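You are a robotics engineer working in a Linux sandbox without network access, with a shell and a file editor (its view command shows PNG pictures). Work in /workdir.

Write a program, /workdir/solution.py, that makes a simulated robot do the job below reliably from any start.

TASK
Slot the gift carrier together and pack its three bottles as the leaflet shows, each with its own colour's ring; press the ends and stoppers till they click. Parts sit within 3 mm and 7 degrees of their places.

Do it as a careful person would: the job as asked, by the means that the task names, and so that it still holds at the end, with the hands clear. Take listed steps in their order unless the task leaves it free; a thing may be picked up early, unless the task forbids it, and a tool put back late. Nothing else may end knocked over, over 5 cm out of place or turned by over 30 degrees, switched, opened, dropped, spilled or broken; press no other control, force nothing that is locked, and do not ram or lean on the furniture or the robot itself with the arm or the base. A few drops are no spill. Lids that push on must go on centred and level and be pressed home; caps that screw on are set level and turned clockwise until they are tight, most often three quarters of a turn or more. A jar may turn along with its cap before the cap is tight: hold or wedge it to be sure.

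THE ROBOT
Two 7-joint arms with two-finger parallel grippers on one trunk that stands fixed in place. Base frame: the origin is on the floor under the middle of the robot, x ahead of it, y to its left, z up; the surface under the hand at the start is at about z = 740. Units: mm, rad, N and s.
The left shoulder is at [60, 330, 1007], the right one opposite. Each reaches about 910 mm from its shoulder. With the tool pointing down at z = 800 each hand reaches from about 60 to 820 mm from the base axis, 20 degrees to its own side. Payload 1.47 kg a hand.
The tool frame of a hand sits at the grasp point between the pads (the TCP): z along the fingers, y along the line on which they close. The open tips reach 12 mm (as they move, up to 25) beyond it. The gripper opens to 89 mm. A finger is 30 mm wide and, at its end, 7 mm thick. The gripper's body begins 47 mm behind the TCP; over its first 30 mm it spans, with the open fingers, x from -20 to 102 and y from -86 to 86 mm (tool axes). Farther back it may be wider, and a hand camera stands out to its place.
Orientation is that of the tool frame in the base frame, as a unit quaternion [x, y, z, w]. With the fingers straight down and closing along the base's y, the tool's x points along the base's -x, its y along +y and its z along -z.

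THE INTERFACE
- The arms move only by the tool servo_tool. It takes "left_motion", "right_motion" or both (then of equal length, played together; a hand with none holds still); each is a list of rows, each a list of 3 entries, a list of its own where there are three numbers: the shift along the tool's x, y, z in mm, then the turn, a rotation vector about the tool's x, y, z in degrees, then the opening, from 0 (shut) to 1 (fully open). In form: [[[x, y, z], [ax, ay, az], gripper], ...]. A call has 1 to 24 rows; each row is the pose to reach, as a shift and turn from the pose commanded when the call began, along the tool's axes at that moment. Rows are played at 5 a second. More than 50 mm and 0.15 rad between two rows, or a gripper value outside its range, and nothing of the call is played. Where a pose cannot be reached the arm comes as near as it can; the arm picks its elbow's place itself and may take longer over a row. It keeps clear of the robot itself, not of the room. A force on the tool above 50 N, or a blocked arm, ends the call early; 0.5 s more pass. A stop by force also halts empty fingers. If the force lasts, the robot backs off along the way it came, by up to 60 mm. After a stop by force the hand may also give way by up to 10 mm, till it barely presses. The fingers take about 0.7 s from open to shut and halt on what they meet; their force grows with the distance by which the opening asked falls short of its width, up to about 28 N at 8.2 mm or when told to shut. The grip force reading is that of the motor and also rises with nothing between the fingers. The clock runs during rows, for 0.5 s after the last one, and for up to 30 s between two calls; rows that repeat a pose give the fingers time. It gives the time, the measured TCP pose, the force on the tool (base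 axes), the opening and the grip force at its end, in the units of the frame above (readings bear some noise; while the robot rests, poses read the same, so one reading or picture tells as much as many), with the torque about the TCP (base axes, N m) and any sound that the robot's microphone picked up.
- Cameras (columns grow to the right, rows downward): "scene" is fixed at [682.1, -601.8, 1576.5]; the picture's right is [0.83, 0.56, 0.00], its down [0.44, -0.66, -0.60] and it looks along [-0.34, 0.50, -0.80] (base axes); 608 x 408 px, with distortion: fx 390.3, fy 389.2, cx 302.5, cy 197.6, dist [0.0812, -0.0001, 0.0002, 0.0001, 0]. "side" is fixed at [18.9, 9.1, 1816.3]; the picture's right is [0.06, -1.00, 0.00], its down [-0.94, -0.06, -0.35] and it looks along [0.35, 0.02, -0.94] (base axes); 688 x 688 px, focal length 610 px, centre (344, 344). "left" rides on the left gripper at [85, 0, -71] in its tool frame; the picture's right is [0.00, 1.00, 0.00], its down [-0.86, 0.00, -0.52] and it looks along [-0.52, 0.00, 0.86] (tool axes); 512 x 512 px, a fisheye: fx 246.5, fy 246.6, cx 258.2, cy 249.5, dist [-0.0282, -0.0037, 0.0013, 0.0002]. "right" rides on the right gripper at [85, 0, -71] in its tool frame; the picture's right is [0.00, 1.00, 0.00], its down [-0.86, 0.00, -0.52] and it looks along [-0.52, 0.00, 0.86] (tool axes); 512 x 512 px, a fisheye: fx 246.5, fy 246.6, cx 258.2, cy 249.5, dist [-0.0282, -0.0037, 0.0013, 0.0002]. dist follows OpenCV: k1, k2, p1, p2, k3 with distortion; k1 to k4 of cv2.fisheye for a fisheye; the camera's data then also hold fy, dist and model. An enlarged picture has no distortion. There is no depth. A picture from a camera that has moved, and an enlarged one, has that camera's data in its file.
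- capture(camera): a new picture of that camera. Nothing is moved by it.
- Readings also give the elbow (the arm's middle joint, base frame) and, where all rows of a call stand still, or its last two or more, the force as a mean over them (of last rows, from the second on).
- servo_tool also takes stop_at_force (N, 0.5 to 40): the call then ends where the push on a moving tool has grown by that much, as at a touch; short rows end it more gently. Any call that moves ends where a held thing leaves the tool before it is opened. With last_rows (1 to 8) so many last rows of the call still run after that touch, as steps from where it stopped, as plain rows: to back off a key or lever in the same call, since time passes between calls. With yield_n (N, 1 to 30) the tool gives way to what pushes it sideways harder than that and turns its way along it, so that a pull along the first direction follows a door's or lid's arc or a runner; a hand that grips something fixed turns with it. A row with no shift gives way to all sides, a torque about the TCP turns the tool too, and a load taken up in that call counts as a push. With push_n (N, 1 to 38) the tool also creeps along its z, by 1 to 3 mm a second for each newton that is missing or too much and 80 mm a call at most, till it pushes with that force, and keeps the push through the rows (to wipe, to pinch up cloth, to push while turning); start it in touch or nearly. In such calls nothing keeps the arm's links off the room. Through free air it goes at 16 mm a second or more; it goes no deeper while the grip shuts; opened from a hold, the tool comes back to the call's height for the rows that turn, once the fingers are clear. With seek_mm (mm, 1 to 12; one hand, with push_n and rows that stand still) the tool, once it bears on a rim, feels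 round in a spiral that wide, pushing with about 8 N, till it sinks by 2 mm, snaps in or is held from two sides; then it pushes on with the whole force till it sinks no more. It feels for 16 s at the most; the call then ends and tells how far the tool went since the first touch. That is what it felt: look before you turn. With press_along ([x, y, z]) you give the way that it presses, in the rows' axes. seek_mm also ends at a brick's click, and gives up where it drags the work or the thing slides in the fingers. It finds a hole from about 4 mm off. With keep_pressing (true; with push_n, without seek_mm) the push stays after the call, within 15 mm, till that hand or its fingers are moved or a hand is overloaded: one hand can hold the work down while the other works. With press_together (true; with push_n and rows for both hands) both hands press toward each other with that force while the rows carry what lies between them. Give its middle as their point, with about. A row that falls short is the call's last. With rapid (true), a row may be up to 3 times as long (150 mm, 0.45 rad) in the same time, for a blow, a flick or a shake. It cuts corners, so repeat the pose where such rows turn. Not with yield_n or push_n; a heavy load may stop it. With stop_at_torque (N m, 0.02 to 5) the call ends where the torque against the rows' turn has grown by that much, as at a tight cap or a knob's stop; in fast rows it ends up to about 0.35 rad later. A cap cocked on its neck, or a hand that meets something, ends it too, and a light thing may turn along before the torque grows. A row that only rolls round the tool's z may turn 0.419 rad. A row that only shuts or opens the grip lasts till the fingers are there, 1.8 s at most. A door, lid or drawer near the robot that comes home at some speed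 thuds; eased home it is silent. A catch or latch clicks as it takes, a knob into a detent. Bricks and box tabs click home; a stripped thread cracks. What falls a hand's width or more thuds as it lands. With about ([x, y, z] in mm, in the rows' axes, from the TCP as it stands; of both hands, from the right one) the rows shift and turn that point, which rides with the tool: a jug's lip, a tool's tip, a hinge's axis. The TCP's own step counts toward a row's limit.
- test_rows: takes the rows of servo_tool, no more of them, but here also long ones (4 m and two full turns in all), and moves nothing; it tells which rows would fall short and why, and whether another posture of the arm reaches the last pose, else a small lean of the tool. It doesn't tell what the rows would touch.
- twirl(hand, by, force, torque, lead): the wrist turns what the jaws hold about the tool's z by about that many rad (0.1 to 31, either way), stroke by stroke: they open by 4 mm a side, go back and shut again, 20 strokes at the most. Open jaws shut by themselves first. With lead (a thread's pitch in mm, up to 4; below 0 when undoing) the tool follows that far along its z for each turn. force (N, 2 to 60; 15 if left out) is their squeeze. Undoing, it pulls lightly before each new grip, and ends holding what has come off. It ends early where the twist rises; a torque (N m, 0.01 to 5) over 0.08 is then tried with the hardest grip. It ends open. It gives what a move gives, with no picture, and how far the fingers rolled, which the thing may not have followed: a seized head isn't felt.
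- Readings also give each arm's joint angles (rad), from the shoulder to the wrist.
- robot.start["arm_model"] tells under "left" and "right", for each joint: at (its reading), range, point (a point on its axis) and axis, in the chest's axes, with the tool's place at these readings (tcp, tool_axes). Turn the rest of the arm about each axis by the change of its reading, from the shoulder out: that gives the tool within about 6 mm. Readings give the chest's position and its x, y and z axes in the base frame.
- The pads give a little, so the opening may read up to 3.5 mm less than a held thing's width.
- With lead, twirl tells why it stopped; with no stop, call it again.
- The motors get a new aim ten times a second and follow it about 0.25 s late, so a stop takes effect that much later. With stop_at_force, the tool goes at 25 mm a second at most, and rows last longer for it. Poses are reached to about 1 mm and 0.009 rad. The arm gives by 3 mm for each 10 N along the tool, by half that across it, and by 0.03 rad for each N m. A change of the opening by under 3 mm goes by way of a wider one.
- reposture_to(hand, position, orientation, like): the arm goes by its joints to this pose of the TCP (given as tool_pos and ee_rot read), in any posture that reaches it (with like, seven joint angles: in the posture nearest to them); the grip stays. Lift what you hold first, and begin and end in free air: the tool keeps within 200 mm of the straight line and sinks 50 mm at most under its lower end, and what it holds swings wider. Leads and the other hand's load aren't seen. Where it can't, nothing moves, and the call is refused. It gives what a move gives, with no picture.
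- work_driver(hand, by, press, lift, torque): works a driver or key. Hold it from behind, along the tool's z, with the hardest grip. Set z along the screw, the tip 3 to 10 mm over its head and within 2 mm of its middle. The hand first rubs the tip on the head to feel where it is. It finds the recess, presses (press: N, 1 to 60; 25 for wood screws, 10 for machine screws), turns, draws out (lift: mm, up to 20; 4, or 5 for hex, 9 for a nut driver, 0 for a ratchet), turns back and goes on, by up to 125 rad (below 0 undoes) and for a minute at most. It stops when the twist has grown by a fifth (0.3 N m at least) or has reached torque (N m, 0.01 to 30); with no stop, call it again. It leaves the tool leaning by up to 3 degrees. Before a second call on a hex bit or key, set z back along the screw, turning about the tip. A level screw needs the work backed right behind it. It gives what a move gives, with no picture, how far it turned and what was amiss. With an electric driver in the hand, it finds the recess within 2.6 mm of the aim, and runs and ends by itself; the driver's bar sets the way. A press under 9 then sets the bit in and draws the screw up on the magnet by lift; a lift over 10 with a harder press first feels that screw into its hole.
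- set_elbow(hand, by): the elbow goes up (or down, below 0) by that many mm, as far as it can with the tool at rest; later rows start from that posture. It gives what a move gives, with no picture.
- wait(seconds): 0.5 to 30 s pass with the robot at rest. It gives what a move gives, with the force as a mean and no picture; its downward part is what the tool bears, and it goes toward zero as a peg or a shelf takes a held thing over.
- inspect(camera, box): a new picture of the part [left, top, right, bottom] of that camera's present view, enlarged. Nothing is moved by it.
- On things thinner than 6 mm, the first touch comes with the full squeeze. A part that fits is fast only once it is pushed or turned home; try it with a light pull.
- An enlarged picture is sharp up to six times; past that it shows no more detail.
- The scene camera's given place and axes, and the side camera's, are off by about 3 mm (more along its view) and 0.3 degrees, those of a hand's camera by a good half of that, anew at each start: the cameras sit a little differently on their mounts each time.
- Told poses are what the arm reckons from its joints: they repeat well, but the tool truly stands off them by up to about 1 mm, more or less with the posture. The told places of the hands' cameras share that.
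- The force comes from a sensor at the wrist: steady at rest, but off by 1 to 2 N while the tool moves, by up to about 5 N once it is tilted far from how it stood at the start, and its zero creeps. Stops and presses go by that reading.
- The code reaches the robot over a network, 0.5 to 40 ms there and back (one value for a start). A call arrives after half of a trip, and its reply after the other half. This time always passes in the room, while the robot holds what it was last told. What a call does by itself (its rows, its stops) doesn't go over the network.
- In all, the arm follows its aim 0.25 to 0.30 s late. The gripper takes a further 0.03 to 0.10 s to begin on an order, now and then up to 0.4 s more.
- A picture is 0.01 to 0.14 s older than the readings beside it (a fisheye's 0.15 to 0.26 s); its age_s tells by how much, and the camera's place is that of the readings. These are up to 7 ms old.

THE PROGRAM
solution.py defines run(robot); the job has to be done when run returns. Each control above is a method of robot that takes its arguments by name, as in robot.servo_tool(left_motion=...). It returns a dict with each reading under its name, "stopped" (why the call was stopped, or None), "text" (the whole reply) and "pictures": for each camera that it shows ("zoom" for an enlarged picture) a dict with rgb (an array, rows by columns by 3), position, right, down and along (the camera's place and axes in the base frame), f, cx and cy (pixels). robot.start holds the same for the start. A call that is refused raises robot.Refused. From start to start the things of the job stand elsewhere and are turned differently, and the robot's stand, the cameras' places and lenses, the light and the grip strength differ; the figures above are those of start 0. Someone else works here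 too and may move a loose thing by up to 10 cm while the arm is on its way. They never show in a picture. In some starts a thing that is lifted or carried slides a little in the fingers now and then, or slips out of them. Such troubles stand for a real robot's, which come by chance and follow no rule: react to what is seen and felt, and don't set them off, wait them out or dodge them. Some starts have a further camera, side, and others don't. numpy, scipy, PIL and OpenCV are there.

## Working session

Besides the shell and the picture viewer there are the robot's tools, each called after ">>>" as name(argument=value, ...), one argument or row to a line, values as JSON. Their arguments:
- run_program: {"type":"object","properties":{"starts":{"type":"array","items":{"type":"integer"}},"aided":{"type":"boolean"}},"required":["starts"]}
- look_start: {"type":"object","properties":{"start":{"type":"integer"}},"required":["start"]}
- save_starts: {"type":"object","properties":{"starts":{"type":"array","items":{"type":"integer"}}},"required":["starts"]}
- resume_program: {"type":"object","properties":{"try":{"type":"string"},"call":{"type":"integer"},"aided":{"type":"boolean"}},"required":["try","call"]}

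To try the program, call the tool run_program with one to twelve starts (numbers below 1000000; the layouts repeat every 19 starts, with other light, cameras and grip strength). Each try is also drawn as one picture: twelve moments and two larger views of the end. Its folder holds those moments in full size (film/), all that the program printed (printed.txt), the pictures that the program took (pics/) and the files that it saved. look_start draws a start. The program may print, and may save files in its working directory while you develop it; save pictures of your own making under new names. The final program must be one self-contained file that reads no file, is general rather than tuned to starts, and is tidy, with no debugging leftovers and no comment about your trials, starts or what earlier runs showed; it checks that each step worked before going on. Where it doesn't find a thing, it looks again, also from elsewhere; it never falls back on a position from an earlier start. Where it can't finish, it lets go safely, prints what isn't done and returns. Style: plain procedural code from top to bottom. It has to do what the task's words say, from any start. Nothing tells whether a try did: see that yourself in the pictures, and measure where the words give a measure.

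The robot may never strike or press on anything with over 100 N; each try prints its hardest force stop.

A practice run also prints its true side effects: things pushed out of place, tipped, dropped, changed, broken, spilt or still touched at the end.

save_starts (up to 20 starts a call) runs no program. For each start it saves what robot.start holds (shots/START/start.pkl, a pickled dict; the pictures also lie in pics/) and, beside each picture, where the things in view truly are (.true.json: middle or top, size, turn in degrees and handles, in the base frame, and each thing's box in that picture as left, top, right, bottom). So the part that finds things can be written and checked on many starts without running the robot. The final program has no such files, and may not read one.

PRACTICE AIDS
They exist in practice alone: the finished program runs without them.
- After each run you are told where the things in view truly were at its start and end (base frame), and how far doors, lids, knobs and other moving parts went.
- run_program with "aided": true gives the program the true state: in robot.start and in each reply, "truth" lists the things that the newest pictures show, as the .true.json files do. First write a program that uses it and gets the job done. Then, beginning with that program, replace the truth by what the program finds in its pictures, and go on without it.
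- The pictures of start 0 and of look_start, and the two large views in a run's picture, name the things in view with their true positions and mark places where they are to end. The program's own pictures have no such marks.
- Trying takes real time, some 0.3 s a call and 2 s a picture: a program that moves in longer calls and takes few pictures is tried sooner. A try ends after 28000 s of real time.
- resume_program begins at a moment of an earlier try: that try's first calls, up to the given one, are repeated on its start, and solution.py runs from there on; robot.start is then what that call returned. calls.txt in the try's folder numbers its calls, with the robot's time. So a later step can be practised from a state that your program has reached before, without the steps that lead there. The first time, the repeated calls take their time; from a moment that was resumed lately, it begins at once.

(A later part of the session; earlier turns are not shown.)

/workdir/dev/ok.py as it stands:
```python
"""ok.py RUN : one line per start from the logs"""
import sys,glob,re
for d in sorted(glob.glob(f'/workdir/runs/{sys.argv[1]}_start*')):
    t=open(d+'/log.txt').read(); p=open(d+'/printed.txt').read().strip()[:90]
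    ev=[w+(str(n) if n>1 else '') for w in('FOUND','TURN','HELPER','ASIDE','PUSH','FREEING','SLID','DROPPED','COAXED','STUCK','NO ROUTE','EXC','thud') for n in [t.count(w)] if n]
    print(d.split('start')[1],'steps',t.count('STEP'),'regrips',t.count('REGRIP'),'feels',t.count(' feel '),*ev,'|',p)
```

>>> run_program(
  starts=[156,157,158,159,160,161,162,163,164,165,169,170],
  aided=true,
)

```text
start 156: the program ran to its end; ended at 1166 s after 606 calls; force stops 2, the hardest at 50 N; side effects: none; picture: runs/042_start156/film.png
truly, at the start (base frame, mm): carrier floor middle [438.0, 67.0, 748.0], turned -91.0 degrees; carrier side middle [327.0, 345.0, 771.0], turned -90.0 degrees; carrier divider middle [525.0, 349.0, 772.0], turned -90.0 degrees; handle peg middle [273.0, 451.0, 757.0], turned 22.0 degrees; carrier side middle [372.0, 345.0, 771.0], turned -90.0 degrees; carrier divider middle [525.0, 303.0, 772.0], turned -90.0 degrees; handle peg middle [338.0, 152.0, 757.0], turned -95.0 degrees; handle bar middle [372.0, 191.0, 746.0], turned -179.0 degrees; red gift bottle middle [323.0, 79.0, 815.0], turned -57.0 degrees; red neck ring middle [303.0, -2.0, 746.0], turned 8.0 degrees; yellow gift bottle middle [513.0, -221.0, 821.0], turned 164.0 degrees; yellow neck ring middle [340.0, -434.0, 746.0], turned -27.0 degrees; blue gift bottle middle [412.0, -210.0, 821.0], turned 179.0 degrees; blue neck ring middle [581.0, -45.0, 746.0], turned 105.0 degrees; carrier end middle [525.0, 445.0, 853.0], turned -90.0 degrees; carrier end middle [525.0, 397.0, 853.0], turned -90.0 degrees
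truly, at the end (base frame, mm): carrier floor middle [438.0, 65.0, 748.0], turned -91.0 degrees; carrier side middle [469.0, 65.0, 789.0], turned 89.0 degrees; carrier divider middle [438.0, 97.0, 800.0], turned -91.0 degrees; handle peg middle [341.0, 413.0, 752.0], turned 98.0 degrees; carrier side middle [407.0, 66.0, 789.0], turned 89.0 degrees; carrier divider middle [437.0, 35.0, 800.0], turned -91.0 degrees; handle peg middle [439.0, 172.0, 943.0], turned -59.0 degrees; handle bar middle [438.0, 65.0, 938.0], turned -91.0 degrees; red gift bottle middle [439.0, 126.0, 831.0], turned 18.0 degrees; red neck ring middle [440.0, 126.0, 870.0], turned -47.0 degrees; yellow gift bottle middle [438.0, 67.0, 831.0], turned -137.0 degrees; yellow neck ring middle [438.0, 68.0, 870.0], turned -86.0 degrees; blue gift bottle middle [437.0, 4.0, 831.0], turned -106.0 degrees; blue neck ring middle [437.0, 4.0, 870.0], turned 90.0 degrees; carrier end middle [439.0, 160.0, 852.0], turned -91.0 degrees; carrier end middle [436.0, -29.0, 852.0], turned -91.0 degrees
Not done: peg

start 157: the program ran to its end; ended at 963 s after 538 calls; force stops 0; side effects: none; picture: runs/042_start157/film.png
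truly, at the start (base frame, mm): carrier floor middle [492.0, 0.0, 748.0], turned 117.0 degrees; carrier side middle [427.0, 295.0, 771.0], turned -90.0 degrees; carrier divider middle [625.0, 299.0, 772.0], turned -90.0 degrees; handle peg middle [368.0, 184.0, 757.0], turned 3.0 degrees; carrier side middle [472.0, 295.0, 771.0], turned -90.0 degrees; carrier divider middle [625.0, 253.0, 772.0], turned -90.0 degrees; handle peg middle [620.0, 13.0, 757.0], turned 136.0 degrees; handle bar middle [527.0, 295.0, 762.0], turned -90.0 degrees; red gift bottle middle [617.0, -280.0, 821.0], turned -89.0 degrees; red neck ring middle [489.0, -369.0, 752.0], turned 144.0 degrees; yellow gift bottle middle [618.0, -360.0, 821.0], turned -89.0 degrees; yellow neck ring middle [648.0, -93.0, 746.0], turned 129.0 degrees; blue gift bottle middle [504.0, -205.0, 821.0], turned -45.0 degrees; blue neck ring middle [752.0, -242.0, 746.0], turned -58.0 degrees; carrier end middle [625.0, 395.0, 853.0], turned -90.0 degrees; carrier end middle [625.0, 347.0, 853.0], turned -90.0 degrees
truly, at the end (base frame, mm): carrier floor middle [492.0, -1.0, 748.0], turned 117.0 degrees; carrier side middle [520.0, 13.0, 789.0], turned -63.0 degrees; carrier divider middle [478.0, 27.0, 800.0], turned -63.0 degrees; handle peg middle [443.0, 94.0, 943.0], turned 89.0 degrees; carrier side middle [464.0, -15.0, 789.0], turned -63.0 degrees; carrier divider middle [506.0, -28.0, 800.0], turned 117.0 degrees; handle peg middle [540.0, -96.0, 943.0], turned 59.0 degrees; handle bar middle [491.0, -1.0, 938.0], turned -63.0 degrees; red gift bottle middle [464.0, 55.0, 831.0], turned 28.0 degrees; red neck ring middle [464.0, 54.0, 870.0], turned -40.0 degrees; yellow gift bottle middle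 [493.0, 0.0, 831.0], turned 0.0 degrees; yellow neck ring middle [492.0, -1.0, 870.0], turned 159.0 degrees; blue gift bottle middle [521.0, -57.0, 831.0], turned -168.0 degrees; blue neck ring middle [520.0, -56.0, 870.0], turned -139.0 degrees; carrier end middle [449.0, 83.0, 852.0], turned -63.0 degrees; carrier end middle [535.0, -85.0, 852.0], turned -63.0 degrees

start 158: the program ran to its end; ended at 855 s after 480 calls; force stops 0; side effects: none; picture: runs/042_start158/film.png
truly, at the start (base frame, mm): carrier floor middle [595.0, -95.0, 748.0], turned -90.0 degrees; carrier side middle [477.0, 195.0, 771.0], turned -90.0 degrees; carrier divider middle [675.0, 199.0, 772.0], turned -90.0 degrees; handle peg middle [717.0, -129.0, 757.0], turned -73.0 degrees; carrier side middle [522.0, 195.0, 771.0], turned -90.0 degrees; carrier divider middle [675.0, 153.0, 772.0], turned -90.0 degrees; handle peg middle [440.0, -83.0, 757.0], turned 124.0 degrees; handle bar middle [516.0, -52.0, 746.0], turned 73.0 degrees; red gift bottle middle [571.0, -328.0, 821.0], turned -98.0 degrees; red neck ring middle [559.0, -564.0, 746.0], turned 75.0 degrees; yellow gift bottle middle [680.0, -465.0, 821.0], turned -90.0 degrees; yellow neck ring middle [706.0, -213.0, 746.0], turned 150.0 degrees; blue gift bottle middle [680.0, -305.0, 821.0], turned -90.0 degrees; blue neck ring middle [463.0, -203.0, 746.0], turned 62.0 degrees; carrier end middle [675.0, 295.0, 853.0], turned -90.0 degrees; carrier end middle [675.0, 247.0, 853.0], turned -90.0 degrees
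truly, at the end (base frame, mm): carrier floor middle [595.0, -97.0, 748.0], turned -90.0 degrees; carrier side middle [626.0, -96.0, 789.0], turned -90.0 degrees; carrier divider middle [595.0, -65.0, 800.0], turned -90.0 degrees; handle peg middle [596.0, -203.0, 943.0], turned -156.0 degrees; carrier side middle [564.0, -97.0, 789.0], turned -89.0 degrees; carrier divider middle [595.0, -127.0, 800.0], turned -90.0 degrees; handle peg middle [594.0, 10.0, 943.0], turned -129.0 degrees; handle bar middle [595.0, -96.0, 938.0], turned -90.0 degrees; red gift bottle middle [595.0, -35.0, 831.0], turned -7.0 degrees; red neck ring middle [596.0, -34.0, 870.0], turned -121.0 degrees; yellow gift bottle middle [595.0, -96.0, 831.0], turned 1.0 degrees; yellow neck ring middle [595.0, -96.0, 870.0], turned -61.0 degrees; blue gift bottle middle [595.0, -157.0, 831.0], turned 0.0 degrees; blue neck ring middle [596.0, -158.0, 870.0], turned 92.0 degrees; carrier end middle [594.0, -2.0, 852.0], turned -90.0 degrees; carrier end middle [595.0, -191.0, 852.0], turned -90.0 degrees

start 159: the program ran to its end; ended at 1600 s after 1051 calls; force stops 0; side effects: none; picture: runs/042_start159/film.png
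truly, at the start (base frame, mm): carrier floor middle [627.0, 15.0, 748.0], turned -90.0 degrees; carrier side middle [472.0, 317.0, 771.0], turned -97.0 degrees; carrier divider middle [669.0, 296.0, 772.0], turned -97.0 degrees; handle peg middle [601.0, -127.0, 757.0], turned -133.0 degrees; carrier side middle [517.0, 311.0, 771.0], turned -97.0 degrees; carrier divider middle [663.0, 250.0, 772.0], turned -97.0 degrees; handle peg middle [718.0, 5.0, 757.0], turned -23.0 degrees; handle bar middle [608.0, 77.0, 762.0], turned -3.0 degrees; red gift bottle middle [518.0, -14.0, 815.0], turned 116.0 degrees; red neck ring middle [566.0, -462.0, 746.0], turned -105.0 degrees; yellow gift bottle middle [680.0, -365.0, 821.0], turned -90.0 degrees; yellow neck ring middle [728.0, -444.0, 746.0], turned 179.0 degrees; blue gift bottle middle [664.0, -245.0, 821.0], turned 42.0 degrees; blue neck ring middle [467.0, -108.0, 746.0], turned 121.0 degrees; carrier end middle [681.0, 391.0, 853.0], turned -97.0 degrees; carrier end middle [675.0, 343.0, 853.0], turned -97.0 degrees
truly, at the end (base frame, mm): carrier floor middle [572.0, 15.0, 748.0], turned -90.0 degrees; carrier side middle [603.0, 15.0, 789.0], turned 91.0 degrees; carrier divider middle [573.0, -16.0, 800.0], turned -90.0 degrees; handle peg middle [573.0, -91.0, 943.0], turned -162.0 degrees; carrier side middle [541.0, 14.0, 789.0], turned 91.0 degrees; carrier divider middle [572.0, 46.0, 800.0], turned -89.0 degrees; handle peg middle [571.0, 122.0, 943.0], turned 48.0 degrees; handle bar middle [572.0, 16.0, 938.0], turned -90.0 degrees; red gift bottle middle [572.0, 77.0, 831.0], turned 162.0 degrees; red neck ring middle [572.0, 77.0, 870.0], turned 62.0 degrees; yellow gift bottle middle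 [573.0, 15.0, 831.0], turned -14.0 degrees; yellow neck ring middle [573.0, 15.0, 870.0], turned 30.0 degrees; blue gift bottle middle [574.0, -47.0, 831.0], turned -48.0 degrees; blue neck ring middle [573.0, -45.0, 870.0], turned -47.0 degrees; carrier end middle [573.0, -79.0, 852.0], turned -89.0 degrees; carrier end middle [571.0, 110.0, 852.0], turned -89.0 degrees

start 160: the program ran to its end; ended at 935 s after 532 calls; force stops 0; side effects: none; picture: runs/042_start160/film.png
truly, at the start (base frame, mm): carrier floor middle [537.0, 32.0, 748.0], turned -173.0 degrees; carrier side middle [378.0, 318.0, 771.0], turned -93.0 degrees; carrier divider middle [576.0, 311.0, 772.0], turned -93.0 degrees; handle peg middle [491.0, 295.0, 763.0], turned 47.0 degrees; carrier side middle [423.0, 315.0, 771.0], turned -93.0 degrees; carrier divider middle [573.0, 265.0, 772.0], turned -93.0 degrees; handle peg middle [591.0, 124.0, 757.0], turned 113.0 degrees; handle bar middle [334.0, 369.0, 748.0], turned -92.0 degrees; red gift bottle middle [716.0, -341.0, 815.0], turned 32.0 degrees; red neck ring middle [465.0, -431.0, 746.0], turned -97.0 degrees; yellow gift bottle middle [600.0, -313.0, 821.0], turned -113.0 degrees; yellow neck ring middle [566.0, -229.0, 752.0], turned -19.0 degrees; blue gift bottle middle [580.0, -155.0, 821.0], turned -90.0 degrees; blue neck ring middle [436.0, -225.0, 752.0], turned -130.0 degrees; carrier end middle [581.0, 407.0, 853.0], turned -93.0 degrees; carrier end middle [578.0, 359.0, 853.0], turned -93.0 degrees
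truly, at the end (base frame, mm): carrier floor middle [539.0, 33.0, 748.0], turned -173.0 degrees; carrier side middle [543.0, 2.0, 789.0], turned -173.0 degrees; carrier divider middle [570.0, 37.0, 800.0], turned -172.0 degrees; handle peg middle [645.0, 47.0, 943.0], turned 89.0 degrees; carrier side middle [535.0, 64.0, 789.0], turned -173.0 degrees; carrier divider middle [508.0, 29.0, 800.0], turned -172.0 degrees; handle peg middle [433.0, 19.0, 943.0], turned -163.0 degrees; handle bar middle [539.0, 33.0, 938.0], turned 7.0 degrees; red gift bottle middle [602.0, 40.0, 831.0], turned 40.0 degrees; red neck ring middle [600.0, 41.0, 870.0], turned -133.0 degrees; yellow gift bottle middle [540.0, 33.0, 831.0], turned -91.0 degrees; yellow neck ring middle [540.0, 32.0, 870.0], turned -59.0 degrees; blue gift bottle middle [477.0, 25.0, 831.0], turned 82.0 degrees; blue neck ring middle [478.0, 24.0, 870.0], turned -136.0 degrees; carrier end middle [445.0, 20.0, 852.0], turned -173.0 degrees; carrier end middle [633.0, 45.0, 852.0], turned -173.0 degrees

start 161: the program ran to its end; ended at 795 s after 451 calls; force stops 0; side effects: none; picture: runs/042_start161/film.png
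truly, at the start (base frame, mm): carrier floor middle [392.0, -123.0, 748.0], turned -175.0 degrees; carrier side middle [327.0, 245.0, 771.0], turned -90.0 degrees; carrier divider middle [525.0, 249.0, 772.0], turned -90.0 degrees; handle peg middle [564.0, -44.0, 757.0], turned 159.0 degrees; carrier side middle [372.0, 245.0, 771.0], turned -90.0 degrees; carrier divider middle [525.0, 203.0, 772.0], turned -90.0 degrees; handle peg middle [569.0, -6.0, 757.0], turned -91.0 degrees; handle bar middle [580.0, 413.0, 746.0], turned -21.0 degrees; red gift bottle middle [530.0, -335.0, 821.0], turned -90.0 degrees; red neck ring middle [426.0, -491.0, 746.0], turned 144.0 degrees; yellow gift bottle middle [530.0, -415.0, 821.0], turned -90.0 degrees; yellow neck ring middle [461.0, -359.0, 752.0], turned 77.0 degrees; blue gift bottle middle [530.0, -255.0, 821.0], turned -90.0 degrees; blue neck ring middle [658.0, -351.0, 746.0], turned -101.0 degrees; carrier end middle [525.0, 345.0, 853.0], turned -90.0 degrees; carrier end middle [525.0, 297.0, 853.0], turned -90.0 degrees
truly, at the end (base frame, mm): carrier floor middle [392.0, -123.0, 748.0], turned -175.0 degrees; carrier side middle [396.0, -155.0, 789.0], turned -175.0 degrees; carrier divider middle [424.0, -121.0, 800.0], turned -175.0 degrees; handle peg middle [499.0, -114.0, 943.0], turned 66.0 degrees; carrier side middle [390.0, -93.0, 789.0], turned -175.0 degrees; carrier divider middle [362.0, -127.0, 800.0], turned -175.0 degrees; handle peg middle [287.0, -133.0, 943.0], turned 19.0 degrees; handle bar middle [393.0, -124.0, 938.0], turned -175.0 degrees; red gift bottle middle [455.0, -117.0, 831.0], turned -39.0 degrees; red neck ring middle [455.0, -118.0, 870.0], turned -122.0 degrees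; yellow gift bottle middle [394.0, -123.0, 831.0], turned -54.0 degrees; yellow neck ring middle [393.0, -123.0, 870.0], turned 110.0 degrees; blue gift bottle middle [332.0, -129.0, 831.0], turned -160.0 degrees; blue neck ring middle [331.0, -129.0, 870.0], turned 44.0 degrees; carrier end middle [486.0, -115.0, 852.0], turned -175.0 degrees; carrier end middle [298.0, -132.0, 852.0], turned -175.0 degrees

start 162: the program ran to its end; ended at 827 s after 483 calls; force stops 0; side effects: none; picture: runs/042_start162/film.png
truly, at the start (base frame, mm): carrier floor middle [413.0, 69.0, 748.0], turned -177.0 degrees; carrier side middle [317.0, 341.0, 771.0], turned -89.0 degrees; carrier divider middle [515.0, 350.0, 772.0], turned -89.0 degrees; handle peg middle [646.0, 466.0, 757.0], turned -58.0 degrees; carrier side middle [362.0, 342.0, 771.0], turned -89.0 degrees; carrier divider middle [516.0, 304.0, 772.0], turned -89.0 degrees; handle peg middle [253.0, 350.0, 757.0], turned 28.0 degrees; handle bar middle [267.0, 71.0, 746.0], turned -92.0 degrees; red gift bottle middle [539.0, -227.0, 821.0], turned 73.0 degrees; red neck ring middle [445.0, -237.0, 752.0], turned -96.0 degrees; yellow gift bottle middle [530.0, -315.0, 821.0], turned -90.0 degrees; yellow neck ring middle [359.0, -52.0, 746.0], turned 73.0 degrees; blue gift bottle middle [520.0, -36.0, 815.0], turned 102.0 degrees; blue neck ring middle [331.0, -269.0, 752.0], turned -12.0 degrees; carrier end middle [513.0, 446.0, 853.0], turned -89.0 degrees; carrier end middle [514.0, 398.0, 853.0], turned -89.0 degrees
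truly, at the end (base frame, mm): carrier floor middle [413.0, 69.0, 748.0], turned -177.0 degrees; carrier side middle [415.0, 38.0, 789.0], turned 3.0 degrees; carrier divider middle [383.0, 68.0, 800.0], turned -177.0 degrees; handle peg middle [519.0, 74.0, 943.0], turned -70.0 degrees; carrier side middle [412.0, 101.0, 789.0], turned -177.0 degrees; carrier divider middle [445.0, 71.0, 800.0], turned -177.0 degrees; handle peg middle [306.0, 64.0, 943.0], turned -151.0 degrees; handle bar middle [412.0, 69.0, 938.0], turned 3.0 degrees; red gift bottle middle [476.0, 73.0, 831.0], turned 86.0 degrees; red neck ring middle [474.0, 72.0, 870.0], turned -155.0 degrees; yellow gift bottle middle [415.0, 71.0, 831.0], turned -72.0 degrees; yellow neck ring middle [415.0, 70.0, 870.0], turned 121.0 degrees; blue gift bottle middle [353.0, 66.0, 831.0], turned -30.0 degrees; blue neck ring middle [351.0, 67.0, 870.0], turned -55.0 degrees; carrier end middle [319.0, 64.0, 852.0], turned -177.0 degrees; carrier end middle [508.0, 74.0, 852.0], turned -177.0 degrees

start 163: the program ran to its end; ended at 834 s after 475 calls; force stops 0; side effects: none; picture: runs/042_start163/film.png
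truly, at the start (base frame, mm): carrier floor middle [444.0, 64.0, 748.0], turned -90.0 degrees; carrier side middle [322.0, 348.0, 771.0], turned -92.0 degrees; carrier divider middle [520.0, 345.0, 772.0], turned -92.0 degrees; handle peg middle [707.0, 307.0, 757.0], turned 105.0 degrees; carrier side middle [367.0, 347.0, 771.0], turned -92.0 degrees; carrier divider middle [518.0, 299.0, 772.0], turned -92.0 degrees; handle peg middle [307.0, 60.0, 757.0], turned 31.0 degrees; handle bar middle [421.0, 345.0, 762.0], turned -92.0 degrees; red gift bottle middle [451.0, -152.0, 821.0], turned 58.0 degrees; red neck ring middle [434.0, -449.0, 746.0], turned 68.0 degrees; yellow gift bottle middle [530.0, -315.0, 821.0], turned -90.0 degrees; yellow neck ring middle [572.0, 109.0, 746.0], turned -116.0 degrees; blue gift bottle middle [319.0, -32.0, 815.0], turned -166.0 degrees; blue neck ring middle [341.0, -434.0, 746.0], turned 93.0 degrees; carrier end middle [523.0, 441.0, 853.0], turned -92.0 degrees; carrier end middle [521.0, 393.0, 853.0], turned -92.0 degrees
truly, at the end (base frame, mm): carrier floor middle [444.0, 63.0, 748.0], turned -90.0 degrees; carrier side middle [476.0, 63.0, 789.0], turned 90.0 degrees; carrier divider middle [445.0, 32.0, 800.0], turned -90.0 degrees; handle peg middle [444.0, -45.0, 943.0], turned -64.0 degrees; carrier side middle [413.0, 63.0, 789.0], turned 90.0 degrees; carrier divider middle [445.0, 94.0, 800.0], turned -90.0 degrees; handle peg middle [445.0, 169.0, 943.0], turned 166.0 degrees; handle bar middle [444.0, 62.0, 938.0], turned 90.0 degrees; red gift bottle middle [446.0, 125.0, 831.0], turned 163.0 degrees; red neck ring middle [444.0, 124.0, 870.0], turned 109.0 degrees; yellow gift bottle middle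 [446.0, 64.0, 831.0], turned -15.0 degrees; yellow neck ring middle [447.0, 64.0, 870.0], turned 166.0 degrees; blue gift bottle middle [445.0, 1.0, 831.0], turned -166.0 degrees; blue neck ring middle [445.0, 0.0, 870.0], turned -137.0 degrees; carrier end middle [444.0, -32.0, 852.0], turned -91.0 degrees; carrier end middle [445.0, 157.0, 852.0], turned -90.0 degrees

start 164: the program ran to its end; ended at 911 s after 517 calls; force stops 0; side effects: none; picture: runs/042_start164/film.png
truly, at the start (base frame, mm): carrier floor middle [410.0, -111.0, 748.0], turned 139.0 degrees; carrier side middle [375.0, 191.0, 771.0], turned -83.0 degrees; carrier divider middle [571.0, 220.0, 772.0], turned -83.0 degrees; handle peg middle [520.0, 135.0, 763.0], turned -52.0 degrees; carrier side middle [420.0, 197.0, 771.0], turned -83.0 degrees; carrier divider middle [577.0, 175.0, 772.0], turned -83.0 degrees; handle peg middle [490.0, 105.0, 763.0], turned -81.0 degrees; handle bar middle [423.0, -4.0, 746.0], turned 166.0 degrees; red gift bottle middle [580.0, -385.0, 821.0], turned -90.0 degrees; red neck ring middle [425.0, -587.0, 746.0], turned 118.0 degrees; yellow gift bottle middle [580.0, -465.0, 821.0], turned -90.0 degrees; yellow neck ring middle [757.0, -473.0, 746.0], turned -32.0 degrees; blue gift bottle middle [580.0, -305.0, 821.0], turned -90.0 degrees; blue neck ring middle [508.0, -367.0, 752.0], turned 90.0 degrees; carrier end middle [559.0, 316.0, 853.0], turned -83.0 degrees; carrier end middle [565.0, 268.0, 853.0], turned -83.0 degrees
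truly, at the end (base frame, mm): carrier floor middle [412.0, -111.0, 748.0], turned 139.0 degrees; carrier side middle [432.0, -88.0, 789.0], turned -41.0 degrees; carrier divider middle [389.0, -91.0, 800.0], turned 139.0 degrees; handle peg middle [492.0, -182.0, 943.0], turned -142.0 degrees; carrier side middle [392.0, -135.0, 789.0], turned -41.0 degrees; carrier divider middle [436.0, -132.0, 800.0], turned 139.0 degrees; handle peg middle [331.0, -42.0, 943.0], turned -2.0 degrees; handle bar middle [412.0, -112.0, 938.0], turned 139.0 degrees; red gift bottle middle [365.0, -70.0, 831.0], turned 49.0 degrees; red neck ring middle [365.0, -71.0, 870.0], turned -115.0 degrees; yellow gift bottle middle [413.0, -111.0, 831.0], turned -101.0 degrees; yellow neck ring middle [413.0, -110.0, 870.0], turned -26.0 degrees; blue gift bottle middle [459.0, -152.0, 831.0], turned -131.0 degrees; blue neck ring middle [459.0, -151.0, 870.0], turned 94.0 degrees; carrier end middle [341.0, -49.0, 852.0], turned 139.0 degrees; carrier end middle [483.0, -174.0, 852.0], turned 139.0 degrees

start 165: the program ran to its end; ended at 894 s after 510 calls; force stops 0; side effects: none; picture: runs/042_start165/film.png
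truly, at the start (base frame, mm): carrier floor middle [384.0, 53.0, 748.0], turned 33.0 degrees; carrier side middle [327.0, 295.0, 771.0], turned -90.0 degrees; carrier divider middle [525.0, 299.0, 772.0], turned -90.0 degrees; handle peg middle [624.0, 364.0, 757.0], turned -21.0 degrees; carrier side middle [372.0, 295.0, 771.0], turned -90.0 degrees; carrier divider middle [525.0, 253.0, 772.0], turned -90.0 degrees; handle peg middle [422.0, 340.0, 763.0], turned 22.0 degrees; handle bar middle [448.0, 438.0, 746.0], turned -179.0 degrees; red gift bottle middle [435.0, -99.0, 815.0], turned -66.0 degrees; red neck ring middle [667.0, -362.0, 746.0], turned 53.0 degrees; yellow gift bottle middle [569.0, -493.0, 815.0], turned 37.0 degrees; yellow neck ring middle [572.0, -19.0, 746.0], turned 54.0 degrees; blue gift bottle middle [530.0, -205.0, 821.0], turned -90.0 degrees; blue neck ring middle [475.0, -306.0, 752.0], turned -172.0 degrees; carrier end middle [525.0, 395.0, 853.0], turned -90.0 degrees; carrier end middle [525.0, 347.0, 853.0], turned -90.0 degrees
truly, at the end (base frame, mm): carrier floor middle [384.0, 53.0, 748.0], turned 33.0 degrees; carrier side middle [401.0, 27.0, 789.0], turned 33.0 degrees; carrier divider middle [411.0, 70.0, 800.0], turned -147.0 degrees; handle peg middle [474.0, 111.0, 943.0], turned 14.0 degrees; carrier side middle [367.0, 80.0, 789.0], turned 33.0 degrees; carrier divider middle [358.0, 37.0, 800.0], turned -147.0 degrees; handle peg middle [295.0, -4.0, 943.0], turned -104.0 degrees; handle bar middle [384.0, 54.0, 938.0], turned -147.0 degrees; red gift bottle middle [436.0, 88.0, 831.0], turned -109.0 degrees; red neck ring middle [436.0, 86.0, 870.0], turned 81.0 degrees; yellow gift bottle middle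 [385.0, 55.0, 831.0], turned 101.0 degrees; yellow neck ring middle [384.0, 55.0, 870.0], turned 90.0 degrees; blue gift bottle middle [333.0, 21.0, 831.0], turned 3.0 degrees; blue neck ring middle [332.0, 19.0, 870.0], turned 173.0 degrees; carrier end middle [304.0, 2.0, 852.0], turned -147.0 degrees; carrier end middle [463.0, 104.0, 852.0], turned -147.0 degrees
Not seen in its place: divider

start 169: the program ran to its end; ended at 975 s after 582 calls; force stops 0; side effects: none; picture: runs/042_start169/film.png
truly, at the start (base frame, mm): carrier floor middle [565.0, 8.0, 748.0], turned 5.0 degrees; carrier side middle [427.0, 345.0, 771.0], turned -90.0 degrees; carrier divider middle [625.0, 349.0, 772.0], turned -90.0 degrees; handle peg middle [671.0, 141.0, 757.0], turned -51.0 degrees; carrier side middle [472.0, 345.0, 771.0], turned -90.0 degrees; carrier divider middle [625.0, 303.0, 772.0], turned -90.0 degrees; handle peg middle [699.0, 99.0, 757.0], turned 115.0 degrees; handle bar middle [527.0, 488.0, 746.0], turned -180.0 degrees; red gift bottle middle [537.0, -258.0, 821.0], turned 13.0 degrees; red neck ring middle [422.0, -416.0, 746.0], turned 69.0 degrees; yellow gift bottle middle [630.0, -315.0, 821.0], turned -90.0 degrees; yellow neck ring middle [519.0, -167.0, 752.0], turned -123.0 degrees; blue gift bottle middle [575.0, 139.0, 815.0], turned -5.0 degrees; blue neck ring middle [555.0, -336.0, 752.0], turned 165.0 degrees; carrier end middle [625.0, 445.0, 853.0], turned -90.0 degrees; carrier end middle [625.0, 397.0, 853.0], turned -90.0 degrees
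truly, at the end (base frame, mm): carrier floor middle [567.0, 9.0, 748.0], turned 5.0 degrees; carrier side middle [570.0, -22.0, 789.0], turned -175.0 degrees; carrier divider middle [598.0, 11.0, 800.0], turned -175.0 degrees; handle peg middle [672.0, 17.0, 943.0], turned -15.0 degrees; carrier side middle [564.0, 39.0, 789.0], turned -175.0 degrees; carrier divider middle [536.0, 6.0, 800.0], turned -175.0 degrees; handle peg middle [460.0, -1.0, 943.0], turned -66.0 degrees; handle bar middle [567.0, 8.0, 938.0], turned -175.0 degrees; red gift bottle middle [629.0, 15.0, 831.0], turned -28.0 degrees; red neck ring middle [628.0, 14.0, 870.0], turned 146.0 degrees; yellow gift bottle middle [569.0, 9.0, 831.0], turned -70.0 degrees; yellow neck ring middle [568.0, 9.0, 870.0], turned -151.0 degrees; blue gift bottle middle [504.0, 3.0, 831.0], turned -165.0 degrees; blue neck ring middle [504.0, 2.0, 870.0], turned -100.0 degrees; carrier end middle [473.0, 1.0, 852.0], turned -175.0 degrees; carrier end middle [661.0, 17.0, 852.0], turned -175.0 degrees

start 170: the program ran to its end; ended at 887 s after 483 calls; force stops 0; side effects: none; picture: runs/042_start170/film.png
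truly, at the start (base frame, mm): carrier floor middle [538.0, 81.0, 748.0], turned -83.0 degrees; carrier side middle [480.0, 405.0, 771.0], turned -93.0 degrees; carrier divider middle [678.0, 399.0, 772.0], turned -93.0 degrees; handle peg middle [427.0, 112.0, 757.0], turned -61.0 degrees; carrier side middle [525.0, 403.0, 771.0], turned -93.0 degrees; carrier divider middle [675.0, 353.0, 772.0], turned -93.0 degrees; handle peg middle [698.0, 190.0, 757.0], turned 103.0 degrees; handle bar middle [561.0, 105.0, 762.0], turned -90.0 degrees; red gift bottle middle [680.0, -185.0, 821.0], turned -90.0 degrees; red neck ring middle [799.0, -207.0, 746.0], turned 64.0 degrees; yellow gift bottle middle [680.0, -265.0, 821.0], turned -90.0 degrees; yellow neck ring middle [588.0, -391.0, 746.0], turned -173.0 degrees; blue gift bottle middle [680.0, -105.0, 821.0], turned -90.0 degrees; blue neck ring middle [650.0, -26.0, 746.0], turned 116.0 degrees; carrier end middle [682.0, 495.0, 853.0], turned -93.0 degrees; carrier end middle [680.0, 447.0, 853.0], turned -93.0 degrees
truly, at the end (base frame, mm): carrier floor middle [538.0, 81.0, 748.0], turned -83.0 degrees; carrier side middle [569.0, 84.0, 789.0], turned 96.0 degrees; carrier divider middle [542.0, 50.0, 800.0], turned -84.0 degrees; handle peg middle [526.0, 186.0, 943.0], turned 158.0 degrees; carrier side middle [507.0, 77.0, 789.0], turned -83.0 degrees; carrier divider middle [535.0, 112.0, 800.0], turned -84.0 degrees; handle peg middle [549.0, -25.0, 943.0], turned 33.0 degrees; handle bar middle [538.0, 80.0, 938.0], turned -84.0 degrees; red gift bottle middle [531.0, 142.0, 831.0], turned -8.0 degrees; red neck ring middle [531.0, 141.0, 870.0], turned 163.0 degrees; yellow gift bottle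 middle [539.0, 81.0, 831.0], turned -8.0 degrees; yellow neck ring middle [539.0, 81.0, 870.0], turned -154.0 degrees; blue gift bottle middle [545.0, 19.0, 831.0], turned -144.0 degrees; blue neck ring middle [545.0, 20.0, 870.0], turned -69.0 degrees; carrier end middle [549.0, -13.0, 852.0], turned -84.0 degrees; carrier end middle [527.0, 175.0, 852.0], turned -84.0 degrees
```

```bash
cd /workdir && python3 dev/ok.py 042 && ls runs/042_start156 && wc -l runs/042_start156/log.txt src/*.py
```

```text
156 steps 19 regrips 2 feels 19 FOUND9 PUSH7 FREEING7 SLID2 thud | Not done: peg
157 steps 19 regrips 2 feels 21 FOUND2 HELPER ASIDE SLID2 thud | 
158 steps 18 regrips 2 feels 20 ASIDE SLID2 | 
159 steps 22 regrips 2 feels 117 ASIDE2 PUSH SLID2 | 
160 steps 19 regrips 2 feels 20 FOUND2 HELPER2 ASIDE2 SLID2 | 
161 steps 18 regrips 2 feels 19 SLID2 | 
162 steps 18 regrips 2 feels 22 SLID2 | 
163 steps 18 regrips 2 feels 20 SLID2 | 
164 steps 19 regrips 2 feels 21 FOUND HELPER ASIDE SLID2 | 
165 steps 18 regrips 2 feels 22 ASIDE PUSH SLID2 | Not seen in its place: divider
169 steps 19 regrips 2 feels 36 FOUND ASIDE PUSH SLID2 | 
170 steps 18 regrips 2 feels 20 ASIDE SLID2 | 
calls.txt
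film
film.png
finds.pkl
log.txt
pics
printed.txt
solution.py
views.pkl
   705 runs/042_start156/log.txt
   337 src/a_shapes.py
   315 src/b_vision.py
   202 src/c_find.py
   505 src/d_plan.py
   254 src/e_move.py
   496 src/f_work.py
   294 src/g_job.py
  3108 total
```

```bash
cd /workdir && cat lg.sh
```

```text
#!/bin/bash
# lg.sh START [all]  : newest log of that start
d=$(ls -d /workdir/runs/*_start$1 | tail -1)
if [ -z "$2" ]; then grep -v '^    \. [^!]*$' $d/log.txt | grep -v '^  find\|^world' | sed 's/ lag \[[^]]*\]//; s/stopped in row.*/STOP/; s/  */ /g' | tr -d "'" | cut -c1-200; else sed 's/stopped in row.*/STOP/; s/  */ /g' $d/log.txt | tr -d "'"| cut -c1-220; fi
```

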